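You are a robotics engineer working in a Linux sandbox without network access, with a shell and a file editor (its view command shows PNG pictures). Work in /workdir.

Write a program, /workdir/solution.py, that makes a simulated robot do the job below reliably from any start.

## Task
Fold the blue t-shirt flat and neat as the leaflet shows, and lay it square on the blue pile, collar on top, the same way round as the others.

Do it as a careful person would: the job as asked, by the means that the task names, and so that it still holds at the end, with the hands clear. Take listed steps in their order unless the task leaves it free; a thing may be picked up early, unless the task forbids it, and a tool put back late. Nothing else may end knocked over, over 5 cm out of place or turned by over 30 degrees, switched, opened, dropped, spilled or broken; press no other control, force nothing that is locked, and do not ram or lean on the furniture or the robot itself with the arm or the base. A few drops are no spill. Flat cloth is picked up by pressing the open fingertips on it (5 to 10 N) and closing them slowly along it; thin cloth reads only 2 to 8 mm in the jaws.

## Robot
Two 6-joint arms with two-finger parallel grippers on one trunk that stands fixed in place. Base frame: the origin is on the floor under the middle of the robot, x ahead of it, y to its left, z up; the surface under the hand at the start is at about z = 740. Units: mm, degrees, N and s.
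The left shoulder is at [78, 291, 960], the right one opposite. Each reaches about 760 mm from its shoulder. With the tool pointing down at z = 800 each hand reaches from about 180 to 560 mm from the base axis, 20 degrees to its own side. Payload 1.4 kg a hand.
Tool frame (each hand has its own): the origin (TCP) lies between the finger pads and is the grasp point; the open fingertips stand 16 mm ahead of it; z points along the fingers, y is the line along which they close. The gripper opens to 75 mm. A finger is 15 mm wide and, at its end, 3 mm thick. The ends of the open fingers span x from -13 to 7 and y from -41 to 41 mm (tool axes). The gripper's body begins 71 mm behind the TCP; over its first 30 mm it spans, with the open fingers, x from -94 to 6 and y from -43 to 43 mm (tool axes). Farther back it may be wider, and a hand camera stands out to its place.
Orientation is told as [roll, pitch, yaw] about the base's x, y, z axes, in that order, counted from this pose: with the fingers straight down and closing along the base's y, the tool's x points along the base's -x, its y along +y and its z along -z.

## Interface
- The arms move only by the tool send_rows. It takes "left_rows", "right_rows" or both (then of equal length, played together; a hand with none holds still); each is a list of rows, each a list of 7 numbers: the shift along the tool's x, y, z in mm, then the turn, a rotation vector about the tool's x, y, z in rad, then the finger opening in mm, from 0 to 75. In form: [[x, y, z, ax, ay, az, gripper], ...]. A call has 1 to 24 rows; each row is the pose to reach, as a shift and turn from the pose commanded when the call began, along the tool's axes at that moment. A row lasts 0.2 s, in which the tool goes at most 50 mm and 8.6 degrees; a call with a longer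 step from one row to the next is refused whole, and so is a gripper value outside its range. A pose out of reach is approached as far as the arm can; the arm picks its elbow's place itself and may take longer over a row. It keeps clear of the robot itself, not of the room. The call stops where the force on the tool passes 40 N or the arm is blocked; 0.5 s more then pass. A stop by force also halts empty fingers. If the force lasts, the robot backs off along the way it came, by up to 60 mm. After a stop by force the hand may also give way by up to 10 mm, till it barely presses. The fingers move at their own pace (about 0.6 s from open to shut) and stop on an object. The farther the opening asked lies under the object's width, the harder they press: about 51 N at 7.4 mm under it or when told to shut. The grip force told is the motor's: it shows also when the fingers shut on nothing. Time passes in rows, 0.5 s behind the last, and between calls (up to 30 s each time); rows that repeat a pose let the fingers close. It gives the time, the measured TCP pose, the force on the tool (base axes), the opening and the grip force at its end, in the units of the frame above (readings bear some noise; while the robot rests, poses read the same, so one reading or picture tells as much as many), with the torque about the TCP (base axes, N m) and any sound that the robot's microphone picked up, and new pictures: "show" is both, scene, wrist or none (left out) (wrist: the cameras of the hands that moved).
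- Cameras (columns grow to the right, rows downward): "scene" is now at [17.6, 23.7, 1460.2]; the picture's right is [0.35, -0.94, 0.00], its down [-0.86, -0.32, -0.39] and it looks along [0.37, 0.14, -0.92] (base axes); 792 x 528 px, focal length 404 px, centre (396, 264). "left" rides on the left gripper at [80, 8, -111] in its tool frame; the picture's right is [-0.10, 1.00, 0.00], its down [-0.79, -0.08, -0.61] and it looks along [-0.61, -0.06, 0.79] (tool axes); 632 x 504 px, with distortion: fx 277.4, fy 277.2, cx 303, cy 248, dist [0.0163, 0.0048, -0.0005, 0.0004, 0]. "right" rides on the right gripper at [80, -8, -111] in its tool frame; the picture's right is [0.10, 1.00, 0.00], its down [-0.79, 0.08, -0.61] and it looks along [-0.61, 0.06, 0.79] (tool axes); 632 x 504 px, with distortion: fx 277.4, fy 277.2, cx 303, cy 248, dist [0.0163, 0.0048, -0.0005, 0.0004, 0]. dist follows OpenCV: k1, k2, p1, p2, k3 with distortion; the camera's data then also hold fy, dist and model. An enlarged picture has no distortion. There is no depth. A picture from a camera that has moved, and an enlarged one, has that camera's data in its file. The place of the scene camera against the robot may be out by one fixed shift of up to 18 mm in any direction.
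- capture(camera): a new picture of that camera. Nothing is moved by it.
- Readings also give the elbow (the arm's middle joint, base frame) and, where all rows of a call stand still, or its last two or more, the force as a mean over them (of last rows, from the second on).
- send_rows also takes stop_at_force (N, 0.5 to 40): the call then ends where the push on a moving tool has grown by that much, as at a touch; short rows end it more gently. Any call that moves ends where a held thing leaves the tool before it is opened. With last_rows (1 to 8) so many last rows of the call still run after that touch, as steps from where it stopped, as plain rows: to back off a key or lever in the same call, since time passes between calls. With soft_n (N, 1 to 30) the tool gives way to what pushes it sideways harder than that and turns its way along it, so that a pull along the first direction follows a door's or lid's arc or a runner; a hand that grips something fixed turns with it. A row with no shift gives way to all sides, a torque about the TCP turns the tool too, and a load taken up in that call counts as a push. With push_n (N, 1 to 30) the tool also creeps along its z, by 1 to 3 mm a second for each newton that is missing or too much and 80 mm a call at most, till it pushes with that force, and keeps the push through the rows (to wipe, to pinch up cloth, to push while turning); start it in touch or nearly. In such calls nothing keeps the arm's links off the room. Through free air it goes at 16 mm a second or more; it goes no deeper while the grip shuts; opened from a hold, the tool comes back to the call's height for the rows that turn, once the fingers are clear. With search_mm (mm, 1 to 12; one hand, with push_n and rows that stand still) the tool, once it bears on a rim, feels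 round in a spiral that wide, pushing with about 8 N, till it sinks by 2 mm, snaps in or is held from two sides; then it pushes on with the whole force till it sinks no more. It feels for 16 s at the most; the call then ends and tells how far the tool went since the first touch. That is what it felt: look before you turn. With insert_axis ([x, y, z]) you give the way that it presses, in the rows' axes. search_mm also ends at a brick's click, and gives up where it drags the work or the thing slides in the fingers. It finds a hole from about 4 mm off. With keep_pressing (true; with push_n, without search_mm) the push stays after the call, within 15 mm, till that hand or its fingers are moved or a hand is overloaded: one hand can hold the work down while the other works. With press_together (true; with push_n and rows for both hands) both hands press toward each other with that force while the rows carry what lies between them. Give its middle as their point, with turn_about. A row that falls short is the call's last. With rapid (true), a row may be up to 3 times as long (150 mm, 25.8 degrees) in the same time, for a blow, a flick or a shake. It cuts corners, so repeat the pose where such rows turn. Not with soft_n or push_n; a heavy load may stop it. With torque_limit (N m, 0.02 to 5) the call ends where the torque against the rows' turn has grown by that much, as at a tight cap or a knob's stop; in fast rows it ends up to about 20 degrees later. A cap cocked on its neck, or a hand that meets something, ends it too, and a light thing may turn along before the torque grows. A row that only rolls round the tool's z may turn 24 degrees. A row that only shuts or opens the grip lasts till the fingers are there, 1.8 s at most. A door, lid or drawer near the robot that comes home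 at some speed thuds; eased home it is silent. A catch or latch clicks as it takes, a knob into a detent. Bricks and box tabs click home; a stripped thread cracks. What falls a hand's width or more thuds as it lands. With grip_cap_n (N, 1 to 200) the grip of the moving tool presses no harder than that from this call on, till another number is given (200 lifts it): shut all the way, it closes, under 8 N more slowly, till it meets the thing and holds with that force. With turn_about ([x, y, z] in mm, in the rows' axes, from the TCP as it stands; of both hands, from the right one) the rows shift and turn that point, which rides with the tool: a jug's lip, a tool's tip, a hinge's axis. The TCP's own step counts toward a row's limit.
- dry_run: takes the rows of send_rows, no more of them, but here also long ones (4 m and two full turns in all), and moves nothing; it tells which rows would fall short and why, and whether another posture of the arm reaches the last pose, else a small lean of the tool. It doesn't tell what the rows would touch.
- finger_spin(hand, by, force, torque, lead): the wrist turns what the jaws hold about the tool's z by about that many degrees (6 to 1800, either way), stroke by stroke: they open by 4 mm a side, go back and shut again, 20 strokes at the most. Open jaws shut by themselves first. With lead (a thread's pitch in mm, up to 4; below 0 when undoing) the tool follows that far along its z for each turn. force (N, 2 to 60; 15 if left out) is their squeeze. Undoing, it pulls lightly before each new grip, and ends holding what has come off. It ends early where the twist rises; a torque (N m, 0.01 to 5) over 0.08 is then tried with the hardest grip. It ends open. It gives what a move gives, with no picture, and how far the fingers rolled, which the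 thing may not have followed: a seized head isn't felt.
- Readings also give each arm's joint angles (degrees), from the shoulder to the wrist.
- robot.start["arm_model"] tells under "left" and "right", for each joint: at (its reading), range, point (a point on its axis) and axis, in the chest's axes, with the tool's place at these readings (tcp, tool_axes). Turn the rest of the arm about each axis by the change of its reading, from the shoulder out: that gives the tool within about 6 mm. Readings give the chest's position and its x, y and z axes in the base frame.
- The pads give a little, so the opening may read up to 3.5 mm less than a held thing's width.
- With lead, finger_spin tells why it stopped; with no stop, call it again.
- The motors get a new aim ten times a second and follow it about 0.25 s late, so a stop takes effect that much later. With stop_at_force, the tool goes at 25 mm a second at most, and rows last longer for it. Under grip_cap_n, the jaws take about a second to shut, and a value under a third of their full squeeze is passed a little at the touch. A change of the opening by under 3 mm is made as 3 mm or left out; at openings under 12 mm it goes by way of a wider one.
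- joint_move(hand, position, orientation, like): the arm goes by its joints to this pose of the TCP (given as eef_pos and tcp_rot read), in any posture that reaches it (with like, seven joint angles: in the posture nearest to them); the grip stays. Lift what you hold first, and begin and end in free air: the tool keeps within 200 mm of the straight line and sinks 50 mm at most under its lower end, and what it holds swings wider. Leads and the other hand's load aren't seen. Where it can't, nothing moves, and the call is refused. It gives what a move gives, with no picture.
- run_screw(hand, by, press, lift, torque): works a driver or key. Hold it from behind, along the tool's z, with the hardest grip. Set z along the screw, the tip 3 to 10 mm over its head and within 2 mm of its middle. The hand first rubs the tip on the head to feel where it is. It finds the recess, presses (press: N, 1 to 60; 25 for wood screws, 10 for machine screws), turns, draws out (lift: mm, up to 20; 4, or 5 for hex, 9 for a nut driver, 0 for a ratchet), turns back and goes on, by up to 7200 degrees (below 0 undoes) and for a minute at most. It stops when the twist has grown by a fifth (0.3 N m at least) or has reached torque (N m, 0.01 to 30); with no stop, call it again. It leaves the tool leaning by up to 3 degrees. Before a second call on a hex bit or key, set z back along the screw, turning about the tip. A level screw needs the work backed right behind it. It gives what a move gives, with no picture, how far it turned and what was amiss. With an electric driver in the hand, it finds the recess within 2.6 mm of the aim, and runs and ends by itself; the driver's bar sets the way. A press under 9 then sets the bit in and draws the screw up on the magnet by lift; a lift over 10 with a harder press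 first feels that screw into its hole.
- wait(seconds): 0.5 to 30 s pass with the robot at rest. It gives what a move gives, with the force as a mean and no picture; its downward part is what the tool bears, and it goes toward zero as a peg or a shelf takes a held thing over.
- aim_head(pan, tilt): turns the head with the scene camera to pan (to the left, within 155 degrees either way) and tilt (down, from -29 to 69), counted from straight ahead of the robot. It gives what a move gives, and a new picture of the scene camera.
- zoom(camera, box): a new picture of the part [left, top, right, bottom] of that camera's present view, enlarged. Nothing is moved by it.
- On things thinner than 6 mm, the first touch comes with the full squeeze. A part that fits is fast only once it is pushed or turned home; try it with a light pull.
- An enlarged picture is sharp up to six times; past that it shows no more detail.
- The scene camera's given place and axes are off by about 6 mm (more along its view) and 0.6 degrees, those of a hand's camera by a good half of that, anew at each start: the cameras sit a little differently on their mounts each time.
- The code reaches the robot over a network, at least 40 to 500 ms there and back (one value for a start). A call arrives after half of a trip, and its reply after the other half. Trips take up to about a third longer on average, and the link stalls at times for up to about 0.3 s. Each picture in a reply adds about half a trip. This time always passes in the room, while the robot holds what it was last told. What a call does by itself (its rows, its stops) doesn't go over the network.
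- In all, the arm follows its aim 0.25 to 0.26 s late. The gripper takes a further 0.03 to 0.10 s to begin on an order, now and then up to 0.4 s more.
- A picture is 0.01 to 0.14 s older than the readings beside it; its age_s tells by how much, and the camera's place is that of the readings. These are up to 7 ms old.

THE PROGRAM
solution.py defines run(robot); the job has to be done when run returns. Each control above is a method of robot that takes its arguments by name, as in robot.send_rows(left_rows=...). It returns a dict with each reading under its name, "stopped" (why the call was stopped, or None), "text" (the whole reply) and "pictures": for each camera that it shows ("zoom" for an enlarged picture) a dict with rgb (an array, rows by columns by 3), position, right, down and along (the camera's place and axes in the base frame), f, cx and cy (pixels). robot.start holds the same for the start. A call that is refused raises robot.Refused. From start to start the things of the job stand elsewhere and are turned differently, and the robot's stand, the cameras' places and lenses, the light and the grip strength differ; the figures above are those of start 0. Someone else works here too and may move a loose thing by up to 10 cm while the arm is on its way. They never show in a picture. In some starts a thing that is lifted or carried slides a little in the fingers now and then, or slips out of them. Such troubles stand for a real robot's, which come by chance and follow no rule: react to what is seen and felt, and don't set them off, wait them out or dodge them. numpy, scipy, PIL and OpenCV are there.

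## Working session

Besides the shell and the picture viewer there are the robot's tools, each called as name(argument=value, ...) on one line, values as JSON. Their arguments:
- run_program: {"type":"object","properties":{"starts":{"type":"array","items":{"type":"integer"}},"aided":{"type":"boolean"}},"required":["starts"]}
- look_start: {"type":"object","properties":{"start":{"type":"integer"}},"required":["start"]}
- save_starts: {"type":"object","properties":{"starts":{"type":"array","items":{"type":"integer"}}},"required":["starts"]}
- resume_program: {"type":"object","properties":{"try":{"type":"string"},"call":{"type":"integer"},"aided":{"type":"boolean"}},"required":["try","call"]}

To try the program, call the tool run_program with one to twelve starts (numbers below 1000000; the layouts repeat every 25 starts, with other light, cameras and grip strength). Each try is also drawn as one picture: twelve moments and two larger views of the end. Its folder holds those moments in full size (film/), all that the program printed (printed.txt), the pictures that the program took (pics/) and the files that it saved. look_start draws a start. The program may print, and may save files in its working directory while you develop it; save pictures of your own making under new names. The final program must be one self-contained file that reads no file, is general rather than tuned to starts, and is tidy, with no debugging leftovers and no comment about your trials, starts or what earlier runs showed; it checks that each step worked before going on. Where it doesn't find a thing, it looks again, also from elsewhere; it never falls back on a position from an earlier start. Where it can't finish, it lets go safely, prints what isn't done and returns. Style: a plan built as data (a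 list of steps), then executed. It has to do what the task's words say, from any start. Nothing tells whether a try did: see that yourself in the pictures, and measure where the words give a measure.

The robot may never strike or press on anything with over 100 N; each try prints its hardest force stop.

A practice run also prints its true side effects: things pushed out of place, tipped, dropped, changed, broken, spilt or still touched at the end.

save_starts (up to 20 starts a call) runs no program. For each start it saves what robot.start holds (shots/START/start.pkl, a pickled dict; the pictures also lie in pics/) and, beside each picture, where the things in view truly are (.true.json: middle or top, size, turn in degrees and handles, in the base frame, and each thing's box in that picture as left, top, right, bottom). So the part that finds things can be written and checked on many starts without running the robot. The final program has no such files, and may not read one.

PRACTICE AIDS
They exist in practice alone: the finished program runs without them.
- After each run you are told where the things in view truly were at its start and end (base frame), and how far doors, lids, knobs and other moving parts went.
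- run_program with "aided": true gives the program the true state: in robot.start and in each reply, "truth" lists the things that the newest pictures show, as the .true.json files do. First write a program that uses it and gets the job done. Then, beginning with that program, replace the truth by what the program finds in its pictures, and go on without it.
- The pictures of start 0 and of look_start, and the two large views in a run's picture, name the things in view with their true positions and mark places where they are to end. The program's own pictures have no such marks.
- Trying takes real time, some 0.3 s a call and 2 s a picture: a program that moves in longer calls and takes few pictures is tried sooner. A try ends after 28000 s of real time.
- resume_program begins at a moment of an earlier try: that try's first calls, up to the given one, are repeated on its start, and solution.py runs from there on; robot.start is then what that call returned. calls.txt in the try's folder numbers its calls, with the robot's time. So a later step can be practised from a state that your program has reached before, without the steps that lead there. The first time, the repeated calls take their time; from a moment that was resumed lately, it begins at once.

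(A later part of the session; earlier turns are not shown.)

View /workdir/pics/m.png

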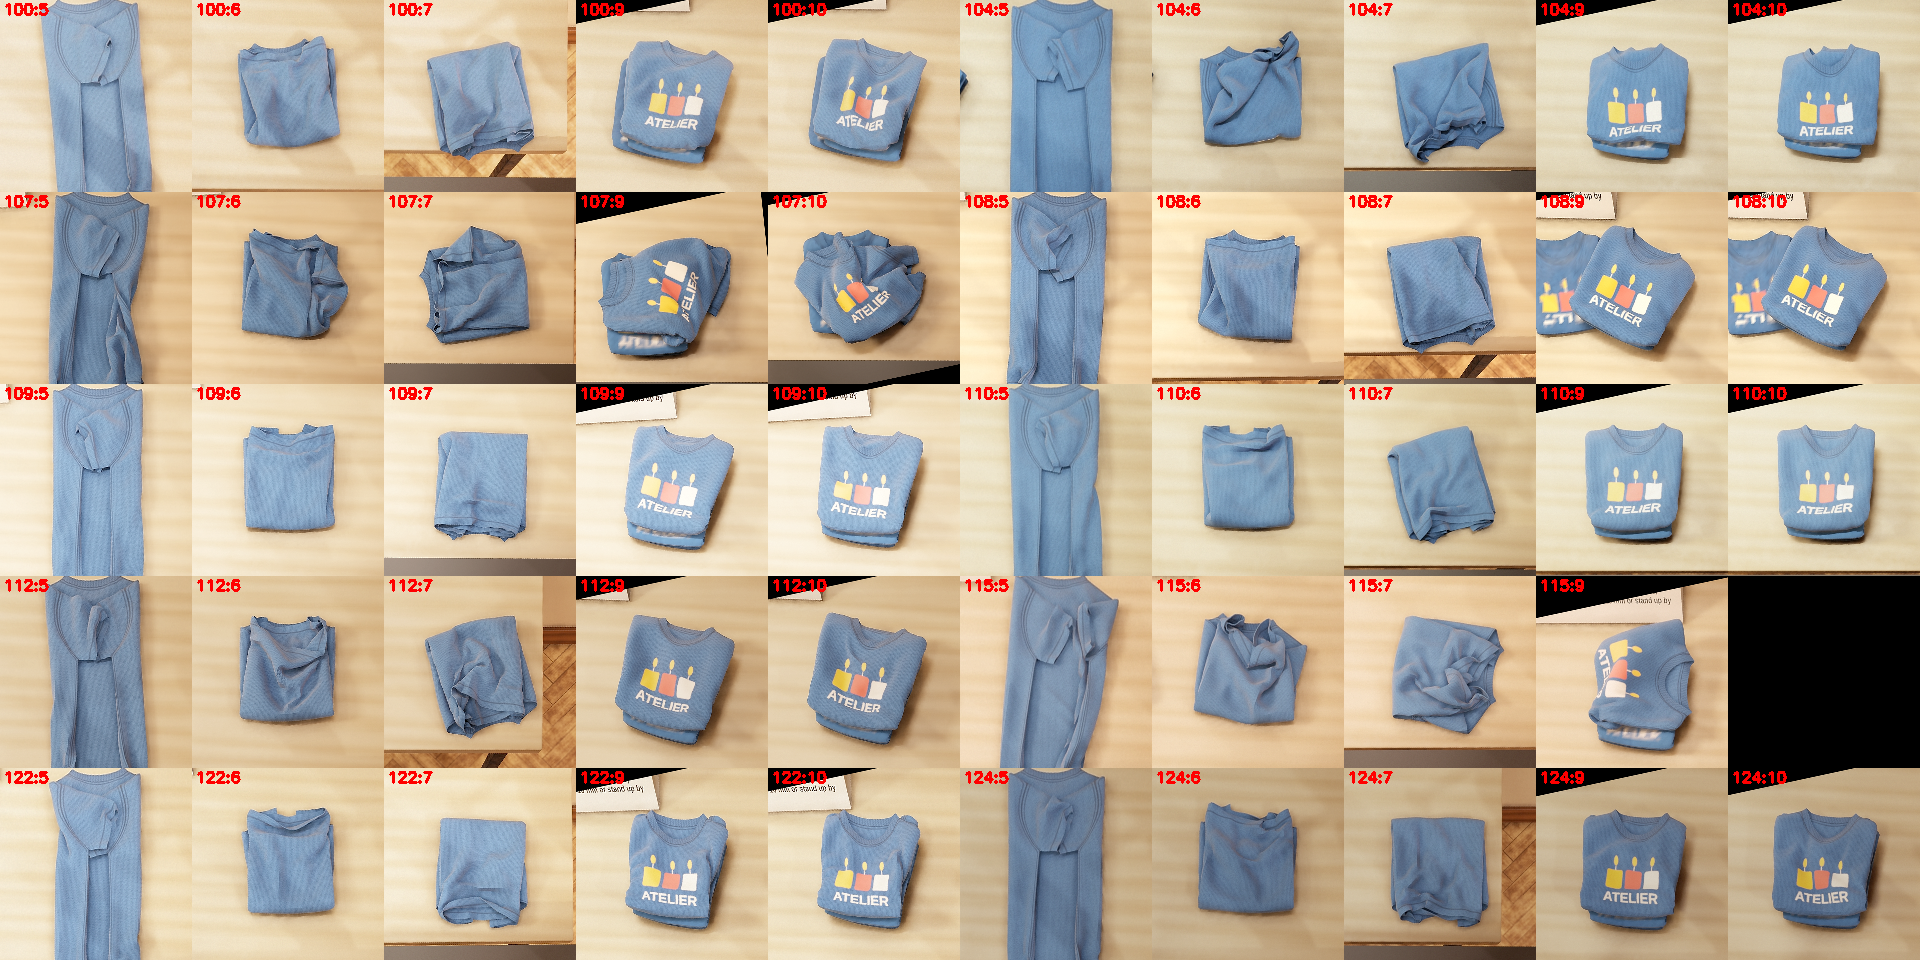

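```bash
cd /workdir/src; wc -l *.py; cat a_core.py
```

```text
  320 a_core.py
  252 b_see.py
  561 c_job.py
   47 dev_head.py
   10 ed.py
   44 fake.py
    4 lib.py
   16 mk.py
   14 pin.py
   26 row.py
   28 sheet.py
   45 wsee.py
    1 x_dev.py
 1368 total
from collections import namedtuple
from contextlib import suppress
from itertools import cycle

import numpy as np
import cv2
from scipy.spatial.transform import Rotation

HANDS = ("left", "right")
SIDE = {"left": 1, "right": -1}
OTHER = {"left": "right", "right": "left"}
UP = np.array([0.0, 0.0, 1.0])
DOWN = np.diag([-1.0, 1.0, -1.0])   # tool axes with the fingers straight down
TABLE = 740.0
ROWS = 24                           # in one call
TIP = 16.0                          # fingertips ahead of the TCP


class Failed(Exception):
    """A step could not be done."""


class Missed(Failed):
    """An action went wrong in a way that another look and try may mend."""


def vec(*a):
    return np.array(a, float)


def dot(a, b):
    return (a * b).sum(-1)


def heading(deg):
    return vec(np.cos(np.radians(deg)), np.sin(np.radians(deg)), 0)


def wrap(deg, period=360.0):
    return (deg + period / 2) % period - period / 2


def ori(yaw=0.0, tilt=0.0, spin=0.0):
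    """Tool axes: fingers down, spun about themselves, tilted to point ahead, then turned by yaw."""
    a = np.stack(np.broadcast_arrays(yaw, -np.asarray(tilt), spin), -1)
    m = Rotation.from_euler("ZYZ", a.reshape(-1, 3), degrees=True).as_matrix()
    return m.reshape(a.shape[:-1] + (3, 3)) @ DOWN


def turn(axis, deg):
    return Rotation.from_rotvec(np.radians(deg) * np.asarray(axis, float)).as_matrix()


def angle_between(a, b):
    return np.degrees(np.arccos(np.clip(((a * b).sum((-1, -2)) - 1) / 2, -1, 1)))


def blend(a, b, shares):
    """Orientations on the way from a to b (b may be a stack); the shares come last."""
    w = Rotation.from_matrix((a.T @ b).reshape(-1, 3, 3)).as_rotvec()
    w = w[:, None] * np.asarray(shares, float)[:, None]
    return (a @ Rotation.from_rotvec(w.reshape(-1, 3)).as_matrix()).reshape(b.shape[:-2] + (-1, 3, 3))


def pose_between(poses, place):
    """The (tip, axes, gap) at a place along a list of them."""
    i = min(int(place), len(poses) - 2)
    (p0, r0, g0), (p1, r1, g1), share = poses[i], poses[i + 1], place - i
    return p0 + (p1 - p0) * share, blend(r0, r1, [share])[0], g0 + (g1 - g0) * share


# ---------------------------------------------------------------- the arms' shape

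SHOULDER_OUT, UPPER, FORE, FORE_UP, WRIST = 20.0, 264.0, 245.0, 60.0, 74.0
WRIST_IN_TOOL = vec(-44.3, 0, -166.3 - TIP)
CAMERA_IN_TOOL = vec(80, 0, -111 - TIP)
PLATE = (vec(-200, -440, 700), vec(166, 440, 840))      # the stand that carries both arms
HAND_BALLS = np.array([[97, 0, -128, 24], [50, 0, -132, 12], [-15, -22, -102, 24], [-15, 22, -102, 24],
                       [-72, -22, -102, 24], [-72, 22, -102, 24], [-20, -32, -76, 18], [-20, 32, -76, 18],
                       [-44, 0, -141, 36], [-44, 0, -182, 38], [-10, 0, -40, 14]], float)
RADII = np.r_[50, 50, 42, 42, 42, 45, 55, 50, 50, 45, 40, 40, 40, 36, 36, HAND_BALLS[:, 3]]
OUTER = slice(8, None)                                  # forearm, wrist and hand


def arm_base(hand):
    return vec(60, 300 * SIDE[hand], 960)


def posture(hand, tip, axes):
    """Elbow-up solution: joint angles, margin to the joints' ends and balls that cover the arm."""
    tip, x = np.broadcast_arrays(tip, axes[..., 0])
    axes = np.broadcast_to(axes, tip.shape + (3,))
    y, z = axes[..., 1], axes[..., 2]
    base = arm_base(hand)
    wrist = tip + axes @ WRIST_IN_TOOL
    q1 = np.arctan2(wrist[..., 1] - base[1], wrist[..., 0] - base[0])
    out = np.stack([np.cos(q1), np.sin(q1), 0 * q1], -1)
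    side = np.cross(UP, out)
    link = z - dot(z, side)[..., None] * side
    link /= np.linalg.norm(link, axis=-1, keepdims=True) + 1e-9
    back = np.cross(link, side)
    shoulder, pitch = base + SHOULDER_OUT * out, wrist - WRIST * link
    far, high = dot(pitch - shoulder, out), (pitch - shoulder)[..., 2]
    span, fore = np.hypot(far, high), np.hypot(FORE, FORE_UP)
    a = np.arctan2(high, far) + np.arccos(np.clip((UPPER**2 + span**2 - fore**2) / (2 * UPPER * span), -1, 1))
    elbow = shoulder + UPPER * (np.cos(a)[..., None] * out + np.sin(a)[..., None] * UP)
    b = np.arctan2((pitch - elbow)[..., 2], dot(pitch - elbow, out)) - np.arctan2(FORE_UP, FORE)
    q = np.degrees(np.stack([q1, np.pi / 2 - a, a - b, b - np.arctan2(link[..., 2], dot(link, out)),
                             np.arcsin(np.clip(dot(z, side), -1, 1)),
                             np.arctan2(dot(y, back), -dot(x, back))], -1))
    margin = np.minimum((vec(140, 88, 175, 88, 88, 118) - abs(q)).min(-1), (UPPER + fore - span) / 1.5)
    crook = elbow + FORE_UP * (np.cos(b)[..., None] * UP - np.sin(b)[..., None] * out)
    balls = [base - 70 * UP + 0 * out]
    balls += [shoulder + (elbow - shoulder) * t for t in np.linspace(0, 1, 6)]
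    balls += [crook + (pitch - crook) * t for t in np.linspace(0, 1, 6)]
    balls += [wrist + 40 * back, wrist + 70 * back]
    on_hand = tip[..., None, :] + np.einsum("...ij,kj->...ki", axes, HAND_BALLS[:, :3])
    return q, margin, np.concatenate([np.stack(balls, -2), on_hand], -2)


def pose_at(hand, q):
    """Fingertip and tool axes at these joint angles."""
    out, side = heading(q[0]), heading(q[0] + 90)
    upper, fore, link = (turn(side, d) @ out for d in (q[1] - 90, q[1] + q[2] - 90, q[1] + q[2] + q[3] - 90))
    back = np.cross(link, side)
    z = turn(back, q[4]) @ link
    x = turn(z, q[5]) @ -back
    axes = np.stack([x, np.cross(z, x), z], -1)
    wrist = (arm_base(hand) + SHOULDER_OUT * out + UPPER * upper + FORE * fore
             + FORE_UP * np.cross(fore, side) + WRIST * link)
    return wrist - axes @ WRIST_IN_TOOL, axes


def box_gap(points, low, high):
    return np.linalg.norm(np.maximum(np.maximum(low - points, points - high), 0), axis=-1)


def arm_gap(a, b):
    gaps = np.linalg.norm(a[..., :, None, :] - b[..., None, :, :], axis=-1) - RADII[:, None] - RADII
    return gaps.min((-1, -2))


def grid(*ranges):
    return [g.ravel() for g in np.meshgrid(*ranges, indexing="ij")]


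class Arms:
    """Moves both hands along fingertip paths that are checked against the robot and the room."""

    def __init__(self, robot):
        self.robot, self.last = robot, robot.start
        self.aim = {h: self.measured(h) for h in HANDS}
        self.gap = {h: min(75.0, self.last[h + "_finger_gap"]) for h in HANDS}
        self.obstacles, self.ground = {}, dict.fromkeys(HANDS, TABLE)

    def measured(self, hand):
        axes = Rotation.from_euler("xyz", self.last[hand + "_tcp_rot"], degrees=True).as_matrix() @ DOWN
        return np.array(self.last[hand + "_eef_pos"]) + TIP * axes[:, 2], axes

    def balls(self, hand):
        return posture(hand, *self.aim[hand])[2]

    def slack(self, hand, tip, axes):
        """Least room to spare (0 is just enough) to joint ends, stand, table and other things."""
        _, margin, balls = posture(hand, tip, axes)
        outer, radii = balls[..., OUTER, :], RADII[OUTER]
        room = [3 * (margin - 3), (box_gap(outer, *PLATE) - radii).min(-1) - 12,
                (outer[..., :-1, 2] - radii[:-1]).min(-1) - TABLE - 12]
        for centre, frame, half in self.obstacles.values():
            room.append((box_gap((outer - centre) @ frame, -half, half) - radii)[..., :-1].min(-1) - 10)
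        return np.min(room, 0), balls

    def choose(self, hand, tips, options, cost, other=None):
        """Index and spare room of the best run of orientations (one per tip): cheap and roomy."""
        order = np.argsort(cost)
        best = (np.inf, None, None)
        for i in range(0, len(order), 100):
            part = order[i:i + 100]
            if cost[part[0]] >= best[0]:
                break
            room, balls = self.slack(hand, tips[part] if tips.ndim == 3 else tips, options[part])
            room = room.min(-1)
            if other is not None:
                keep = room > -25
                room[keep] = np.minimum(room[keep], (arm_gap(balls[keep], other).min(-1) - 20) / 2)
            total = cost[part] + 0.6 * np.maximum(18 - room, 0) + 20 * np.maximum(-room, 0)
            best = min(best, (total.min(), part[total.argmin()], room[total.argmin()]), key=lambda b: b[0])
        return best[1:]

    def move(self, paths, step=30.0, hold=0, smooth=False, **options):
        """Play {hand: [(tip, axes, gap), ...]} together; None keeps a value. True if played in full."""
        knots = {h: [(*self.aim[h], self.gap[h])] for h in paths}
        for h, path in paths.items():
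            for goal in path:
                knots[h].append(tuple(old if new is None else new for new, old in zip(goal, knots[h][-1])))
        spans = np.max([[max(np.linalg.norm(a[0] - b[0]) / step, angle_between(a[1], b[1]) / 7.5, 0.01)
                         for a, b in zip(k, k[1:])] for k in knots.values()], 0)
        marks = np.r_[0, np.cumsum(spans if smooth else np.ceil(spans - 1e-3))]
        places = np.interp(np.linspace(0, marks[-1], int(np.ceil(marks[-1])) + 1)[1:], marks, np.arange(len(marks)))
        places = np.r_[places, places[-1:].repeat(hold)]
        ROWS = _D.get("film") or 24  # DEV
        for first in range(0, len(places), ROWS):
            poses = {h: [pose_between(knots[h], place) for place in places[first:first + ROWS]] for h in paths}
            self.last = self.robot.send_rows(**{h + "_rows": [self.row(h, *p) for p in poses[h]] for h in paths}, **options)
            cut_short = self.last["stopped"] or "out of reach" in self.last["text"]
            for h in paths:
                tip, axes, self.gap[h] = poses[h][-1]
                self.aim[h] = (tip, axes)
                if cut_short and np.linalg.norm(self.measured(h)[0] - tip) > 4:
                    self.aim[h] = self.measured(h)
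            trace(self, paths)  # DEV
            if self.last["stopped"]:
                return False
        return True

    def row(self, hand, tip, axes, gap):
        tip0, axes0 = self.aim[hand]
        shift = axes0.T @ ((tip - TIP * axes[:, 2]) - (tip0 - TIP * axes0[:, 2]))
        spin = Rotation.from_matrix(axes0.T @ axes).as_rotvec()
        return [*map(float, shift), *map(float, spin), float(np.clip(gap, 0, 75))]

    def shift(self, by, gap=None, **options):
        return self.move({h: [(self.aim[h][0] + d, None, gap)] for h, d in by.items()}, **options)

    def course(self, tips, wanted, shares=None):
        """Poses along {hand: tips}, in which each tool turns as near to its wanted axes as there is room."""
        turns = np.stack(grid(*[np.arange(-75, 76, 15.0)] * 3), -1)
        turns = turns[np.linalg.norm(turns, axis=1) <= 100]
        hands, poses = list(tips), {}
        balls = {h: None if h in tips else self.balls(h) for h in HANDS}
        for h in hands + hands[:-1]:
            ends = Rotation.from_rotvec(np.radians(turns)).as_matrix() @ wanted[h]
            options = blend(self.aim[h][1], ends, np.linspace(0, 1, len(tips[h]) + 1)[1:] if shares is None else shares)
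            i, room = self.choose(h, tips[h], options, np.linalg.norm(turns, axis=1), balls[OTHER[h]])
            log("course", h, turns[i], "room", round(room))  # DEV
            balls[h] = posture(h, tips[h], options[i])[2]
            poses[h] = [(tip, axes, None) for tip, axes in zip(tips[h], options[i])]
        return poses

    def lift(self, hands, height=55.0):
        tips = {h: self.aim[h][0] + np.outer([0.5, 1], height * UP) for h in hands}
        return self.move(self.course(tips, {h: self.aim[h][1] for h in hands}), step=20)

    def press(self, hands, force=4.5):
        """Lower the fingertips till each hand bears on what lies below, and note the height felt there."""
        free = {h: min(self.last[h + "_force"][2], 1.0) for h in hands}
        stride = {h: np.clip(np.hypot(*(self.aim[h][0] - arm_base(h))[:2]) / 150, 2, 3.5) for h in hands}
        for _ in range(16):
            load = {h: self.last[h + "_force"][2] - free[h] for h in hands}
            steps = {h: -stride[h] * (1 if load[h] < force - 2.5 else 0.5) * UP for h in hands if load[h] < force}
            if not steps:
                for h in hands:
                    self.ground[h] = self.measured(h)[0][2] - self.droop(h, self.gap[h])
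                return
            self.shift(steps)
            free.update({h: -np.inf for h in hands if h not in steps})
        raise Failed("the fingertips did not meet the table")

    def droop(self, hand, gap):
        """How far the lower fingertip stands under the point between the two."""
        return abs(self.aim[hand][1][2, 1]) * gap / 2

    def holds(self, hand, least=0.3):
        return self.gap[hand] == 0 and self.last[hand + "_finger_gap"] > least

    def routes(self, hand, goal, count=12):
        """Ways to the goal by the joints, straight or by a raised pose, the shortest first."""
        q0, q1 = posture(hand, *self.aim[hand])[0], posture(hand, *goal)[0]
        stations = [[]]
        for reach, height, tilt in ((330, 900, 10), (420, 900, 20), (280, 960, 5), (480, 950, 35)):
            def raised(q, spin):
                tip = (arm_base(hand) + reach * heading(q[0])) * vec(1, 1, 0) + height * UP
                return np.r_[posture(hand, tip, ori(q[0], tilt))[0][:5], spin]
            stations += [[raised((q0 + q1) / 2, (q0[5] + q1[5]) / 2)], [raised(q1, q1[5])], [raised(q0, q0[5])],
                         [raised(q0, q0[5]), raised(q1, q1[5])]]
        found = []
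        for via in stations:
            knots = np.array([q0, *via, q1])
            length = np.r_[0, np.cumsum(np.linalg.norm(np.diff(knots, axis=0) * vec(2, 1, 1, .6, .6, .4), axis=1) + 1e-6)]
            at = np.linspace(0, length[-1], count + 1)[1:]
            poses = [pose_at(hand, q) for q in np.stack([np.interp(at, length, k) for k in knots.T], -1)]
            tips, axes = np.array([p[0] for p in poses]), np.array([p[1] for p in poses])
            room, balls = self.slack(hand, tips, axes)
            floor = min(self.aim[hand][0][2], goal[0][2], TABLE + 110) - 4
            ends = min(self.slack(hand, *self.aim[hand])[0], room[-1], 0)
            found.append((min(room.min() - ends + 3, tips[:, 2].min() - floor, 0), length[-1], poses, balls))
        return sorted(found, key=lambda r: (-r[0], r[1]))

    def travel(self, goals, gap=None, tries=3):
        """Take the hands through free air to {hand: (tip, axes)}, together where that is clear."""
        goals = {h: g for h, g in goals.items()
                 if np.linalg.norm(g[0] - self.aim[h][0]) > 1 or angle_between(g[1], self.aim[h][1]) > 1}
        if not goals:
            return
        ways = {h: self.routes(h, g)[:4] if (g := goals.get(h)) else [(0, 0, None, self.balls(h)[None])]
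                for h in HANDS}
        plans = []
        for a in ways["left"]:
            for b in ways["right"]:
                for extra, order, pairs in (
                        (0, [HANDS], [(a[3], b[3])]),
                        (100, [HANDS[:1], HANDS[1:]], [(a[3], self.balls("right")), (a[3][-1], b[3])]),
                        (100, [HANDS[1:], HANDS[:1]], [(self.balls("left"), b[3]), (a[3], b[3][-1])])):
                    room = min(a[0], b[0], *(arm_gap(*p).min() - 15 for p in pairs))
                    plans.append((-room, a[1] + b[1] + extra, order, {"left": a[2], "right": b[2]}))
        lack, _, order, poses = min(plans, key=lambda p: p[:2])
        if lack > 0 or len(order) > 1: log("travel lack", lack, order)  # DEV
        if lack > 12:
            raise Failed("no clear way for the arms")
        for group in order:
            paths = {h: [(*p, (gap or {}).get(h)) for p in poses[h]] for h in group if h in goals}
            if paths and not self.move(paths, step=48, smooth=True):
                if tries == 1:
                    raise Failed("an arm was stopped on its way")
                self.lift(list(paths), 30)
                return self.travel(goals, gap, tries - 1)
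        astray = [h for h in goals if np.linalg.norm(self.measured(h)[0] - goals[h][0]) > 7]
        if astray and tries > 1:
            self.aim.update({h: self.measured(h) for h in astray})
            self.travel(goals, gap, 1)
```

```bash
cd /workdir/src; cat b_see.py
```

```text
# ---------------------------------------------------------------- the shirt's shape

class Spot:
    """A place on the table with a direction: u runs from hem to collar, v to the left of that."""

    def __init__(self, point, angle):
        self.point, self.angle = vec(point[0], point[1], TABLE), float(angle)
        self.u, self.v = heading(angle), heading(angle + 90)

    def at(self, u, v=0.0, z=0.0):
        return self.point + sum(np.multiply.outer(*pair) for pair in ((u, self.u), (v, self.v), (z, UP)))

    def moved(self, u, v=0.0, by=0.0):
        return Spot(self.at(u, v), self.angle + by)

    def local(self, point):
        return (point - self.point) @ self.u, (point - self.point) @ self.v

    def near(self, other, distance, angle):
        return np.linalg.norm(self.point - other.point) < distance and abs(wrap(self.angle - other.angle)) < angle

    def corners(self, u, v, z=0.0):
        return self.at(*grid([-u, u], [-v, v], [0, z]))

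    def __repr__(self):  # DEV
        return f"Spot(({self.point[0]:.1f},{self.point[1]:.1f}),{self.angle:.1f})"  # DEV


def polyline(corners, step=8.0):
    corners = np.array(corners, float)
    return np.concatenate([np.linspace(a, b, int(np.linalg.norm(b - a) / step) + 1, endpoint=False)
                           for a, b in zip(corners, corners[1:])])


NECK = 434.0                        # from the hem to the back of the neck
LEFT_HALF = polyline([(0, 0), (0, 166), (260, 165), (247, 200), (337, 256), (404, 137), (431, 72),
                      (445, 52), (436, 30), (NECK, 0)], 4)
OUTLINE = np.r_[LEFT_HALF, LEFT_HALF * (1, -1)][::2]
COLLAR = OUTLINE[(OUTLINE[:, 0] > 400) & (abs(OUTLINE[:, 1]) < 75)]
BLUE, YELLOW, RED, WHITE = range(4)
PRINT = np.array([(u, v + middle, ink) for ink, middle in ((YELLOW, 41), (RED, 0), (WHITE, -41))
                  for u in (-16, -6, 6, 16) for v in (-13, 0, 13)]
                 + [(u, v, YELLOW) for u in (34, 42) for v in (-40, 0, 40)]
                 + [(u, v + side, BLUE) for u in (27, 38) for v in (-40, 0, 40) for side in (-14, 14)]
                 + [(-24, v, BLUE) for v in range(-50, 51, 20)]
                 + [(u, v, BLUE) for u in (-12, 0, 12) for v in (-65, 65)], float)
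PILE = (115.0, 95.0, 42.0)          # half length, half width and height
THICK = 24.0                        # of the folded shirt at its print
PRINT_TO_PILE = 48.0                # from the print of the top shirt to the pile's middle


# ---------------------------------------------------------------- seeing

def project(cam, points):
    d = points - cam["position"]
    depth = np.maximum(d @ cam["along"], 1.0)
    return np.stack([cam["cx"] + cam["f"] * (d @ cam["right"]) / depth,
                     cam["cy"] + cam["f"] * (d @ cam["down"]) / depth], -1)


def cast(cam, pixels, z):
    """Where the rays through these pixels meet the height z."""
    rays = (cam["along"] + (pixels[..., :1] - cam["cx"]) / cam["f"] * cam["right"]
            + (pixels[..., 1:] - cam["cy"]) / cam["f"] * cam["down"])
    return cam["position"] + rays * ((z - cam["position"][2]) / rays[..., 2:])


def blue(rgb):
    c = cv2.GaussianBlur(rgb.astype(np.float32), (0, 0), 0.8)
    return (c[..., 2] - c[..., 0]) / (c[..., 2] + c[..., 0] + 25) > 0.06


def opened(mask, size):
    return cv2.morphologyEx(mask.astype(np.uint8), cv2.MORPH_OPEN, np.ones((size, size)))


def rim(mask):
    return mask - cv2.erode(mask, np.ones((3, 3), np.uint8))


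def nearness(mask, reach):
    return np.maximum(1 - cv2.distanceTransform(1 - mask, cv2.DIST_L2, 3) / reach, 0)


def outlines(mask):
    return cv2.findContours(mask, cv2.RETR_EXTERNAL, cv2.CHAIN_APPROX_NONE)[0]


class View:
    """A picture redrawn as seen from above at one height; pixel [i, j] is i mm ahead, j to the left."""

    CORNER, SIZE = vec(100, -560, 0), (760, 1300)

    def __init__(self, cam, height):
        self.cam, self.z = cam, TABLE + height
        lens = np.array([[cam["f"], 0, cam["cx"]], [0, cam["f"], cam["cy"]], [0, 0, 1]], float)
        plane = np.c_[vec(0, 1, 0), vec(1, 0, 0), self.CORNER + self.z * UP - cam["position"]]
        warp = lens @ np.array([cam["right"], cam["down"], cam["along"]]) @ plane
        self.rgb = cv2.warpPerspective(cam["rgb"], warp, self.SIZE[::-1], flags=cv2.INTER_LINEAR | cv2.WARP_INVERSE_MAP)
        mask = opened(blue(self.rgb), 3)
        self.blue = mask > 0
        self.cloth = cv2.drawContours(mask, outlines(mask), -1, 1, -1)
        self.hidden_to = cast(cam, project(cam, vec(PLATE[1][0], 0, PLATE[1][2])), self.z)[0] + 10

    def index(self, points):
        ij = np.clip(np.rint(points - self.CORNER)[..., :2], 0, np.array(self.SIZE) - 1).astype(int)
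        return ij[..., 0], ij[..., 1]

    def shadow(self, corners):
        """The part of the view that a body with these corners covers."""
        seen = cast(self.cam, project(self.cam, corners), self.z) - self.CORNER
        return cv2.convexHull(seen[:, 1::-1].astype(np.int32))

    def without(self, pile):
        cv2.fillConvexPoly(self.cloth, self.shadow(pile.corners(PILE[0] + 12, PILE[1] + 12, PILE[2])), 0)
        return self

    def piece(self):
        """Outline of the largest piece of cloth, or None."""
        found = max(outlines(self.cloth), key=cv2.contourArea, default=None)
        if found is None or cv2.contourArea(found) < 20000:
            return None
        return self.CORNER + np.c_[found[:, 0, ::-1], np.full(len(found), TABLE)]

    def reach(self, starts, direction, limit=480):
        """How far the cloth goes on from each start."""
        on = self.cloth[self.index(starts[..., None, :] + np.arange(limit)[:, None] * direction)]
        return on.argmin(-1) - 0.5

    def band(self, spot, stations):
        """The spot, set on the middle line of a band of cloth, and the band's widths at these stations."""
        for _ in range(2):
            left, right = (self.reach(spot.at(stations), s * spot.v) for s in (1, -1))
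            slope, offset = np.polyfit(stations, (left - right) / 2, 1)
            spot = spot.moved(0, offset, np.degrees(np.arctan(slope)))
        return spot, left + right

    def match(self, score, marks, guess, reach, swing, turn_step=3.0):
        """The spot near the guess where the marks (u, v, layer) gather the most score, and its mean."""
        layer, step = marks[:, 2].astype(int), 6.0
        for _ in range(4):
            dx, dy = grid(*[np.arange(-np.ceil(reach / step), np.ceil(reach / step) + 1) * step] * 2)
            shifts, best = np.c_[dx, dy, 0 * dx], (-np.inf, None)
            for by in np.arange(-swing, swing + 1e-6, turn_step or 1):
                spot = guess.moved(0, 0, by)
                total = score[(layer, *self.index(spot.at(marks[:, 0], marks[:, 1]) + shifts[:, None]))].mean(1)
                if total.max() > best[0]:
                    best = (total.max(), Spot(spot.point + shifts[total.argmax()], spot.angle))
            guess, reach, swing, step, turn_step = best[1], 1.5 * step, 1.6 * turn_step, step / 2.5, turn_step / 2.5
        return guess, best[0]

    def match_outline(self, outline, guess, reach=60, swing=15, turn_step=3.0):
        edge = rim(self.cloth)
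        edge[:max(int(self.hidden_to - self.CORNER[0]), 0)] = 0
        return self.match(nearness(edge, 9)[None], np.c_[outline, np.zeros(len(outline))], guess, reach, swing, turn_step)

    def match_edge(self, points, reach=28):
        """The least shift that lays these points on a border between cloth and bare table, and the share that fit."""
        _, g, b = np.moveaxis(cv2.GaussianBlur(self.rgb.astype(np.float32), (0, 0), 0.8), -1, 0)
        cloth, table = opened(b - g > 0.04 * g + 1, 3), opened((g - b > 0.15 * g + 12) | (g > 235), 3)
        near = nearness(rim(cloth) & cv2.dilate(table, np.ones((13, 13))), 5)
        shifts = np.stack(grid(*[np.arange(-reach, reach + 1.0)] * 2, [0]), -1)
        fit = near[self.index(points + shifts[:, None])].mean(1)
        best = np.argmax(fit - 0.002 * abs(shifts).sum(1))
        return shifts[best], fit[best]

    def inks(self):
        r, g, b = np.moveaxis(cv2.GaussianBlur(self.rgb.astype(np.float32), (0, 0), 1.0), -1, 0)
        inked = (cv2.morphologyEx(self.cloth, cv2.MORPH_CLOSE, np.ones((25, 25))) > 0) & ~self.blue & (r > 90)
        red = inked & (r - g > np.maximum(0.17 * r, g - b))
        yellow = inked & (g - b > np.maximum(0.2 * r, r - g))
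        layers = [self.blue, yellow, red, inked & ~red & ~yellow]
        return np.array([cv2.GaussianBlur(m.astype(np.float32), (0, 0), 3.0) for m in layers])

    def match_print(self, guess, reach, swing):
        """The three coloured blocks on the chest: the middle of the red one."""
        return self.match(self.inks(), PRINT, guess, reach, swing)

    def find_print(self):
        """The same, wherever it lies."""
        inks = self.inks()
        centres = cv2.connectedComponentsWithStats(opened(inks[RED] > 0.5, 9))[3][1:]
        found = [self.match(inks, PRINT, Spot(self.CORNER[:2] + c[::-1], 0), 12, 180) for c in centres]
        return max(found, key=lambda f: f[1], default=(None, 0))


def camera(picture, error=0.0):
    cam = {key: np.asarray(picture[key]) for key in ("rgb", "right", "down", "along", "f", "cx", "cy")}
    return {**cam, "position": np.array(picture["position"], float) - error}


def mount_error(cam, tip, axes, gap, reach=28):
    """By how many pixels a hand's camera shows its own open fingertips off their place."""
    errors = []
    for side in (1, -1):
        place = project(cam, tip + axes @ vec(7, side * (gap / 2 + 1.5), 0))
        column, row = place.astype(int) - reach
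        seen = cam["rgb"][row:row + 3 * reach, column:column + 2 * reach]
        level = np.where(blue(seen), 255, seen.max(-1))
        dark = opened(level < 2 * max(np.percentile(level, 8), 25), 3)
        finger = max(outlines(dark), key=cv2.contourArea, default=np.zeros((1, 1, 2)))[:, 0]
        errors.append(finger[finger[:, 1] < finger[:, 1].min() + 2].mean(0) + (column, row) - place)
    log("mount", *errors)  # DEV
    return np.mean(errors, 0) * (np.linalg.norm(errors[0] - errors[1]) < 14)


class Eyes:
    """The cameras, with their places corrected by where they see the fingers."""

    def __init__(self, robot, arms):
        self.robot, self.arms, self.error, self.whole = robot, arms, np.zeros(3), None
        self.head_poses = cycle([(12, 64), (25, 58), (0, 58)])
        if robot.start["clock"] > 1: self.mounts = None; return  # DEV
        self.mounts = {h: mount_error(camera(robot.start["pictures"][h]), *arms.measured(h), arms.gap[h]) for h in HANDS}

    def corrected(self, picture):
        return camera(picture, self.error)

    def edge_near(self, hand, points, height):
        """How far off the hand's latest picture shows these points of the cloth's outline, and how well."""
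        cam = camera(self.arms.last["pictures"][hand])
        cam["cx"], cam["cy"] = self.mounts[hand] + (cam["cx"], cam["cy"])
        return View(cam, height).match_edge(points)

    def look_elsewhere(self):
        pan, tilt = next(self.head_poses)
        self.whole = self.robot.aim_head(pan=pan, tilt=tilt)["pictures"]["scene"]

    def zoom(self, points):
        """An enlarged picture that takes in these points."""
        pixels, size = project(self.corrected(self.whole), points), np.array(self.whole["rgb"].shape[1::-1])
        half = min((np.ptp(pixels, axis=0) / size).max(), 1.0) * size / 2
        middle = np.clip((pixels.min(0) + pixels.max(0)) / 2, half, size - half)
        box = [int(round(edge)) for edge in np.r_[middle - half, middle + half]]
        return self.robot.zoom(camera="scene", box=box)["pictures"]["zoom"]

    def view(self, points, height):
        return View(self.corrected(self.zoom(points)), height)

    def fingertip_error(self, tip, axes):
        """How far from its reading a shut fingertip is seen, where it stands out against blue cloth."""
        cam = self.corrected(self.zoom(Spot(tip, 0).corners(55, 55) + (tip[2] - TABLE) * UP))
        rows, columns = np.nonzero(opened(~blue(cam["rgb"]), 5))
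        seen = cast(cam, np.c_[columns, rows], tip[2]) - tip
        along = tip - cast(cam, project(cam, tip - 10 * axes[:, 2]), tip[2])
        seen = seen[np.linalg.norm(seen, axis=1) < 45]
        depth = seen @ along / np.linalg.norm(along)
        if len(seen) < 500 or depth.max() > 38:
            return None
        return seen[depth > depth.max() - 2].mean(0) + vec(4.5, 1.7, 0)    # the edge that shows is the near one
```

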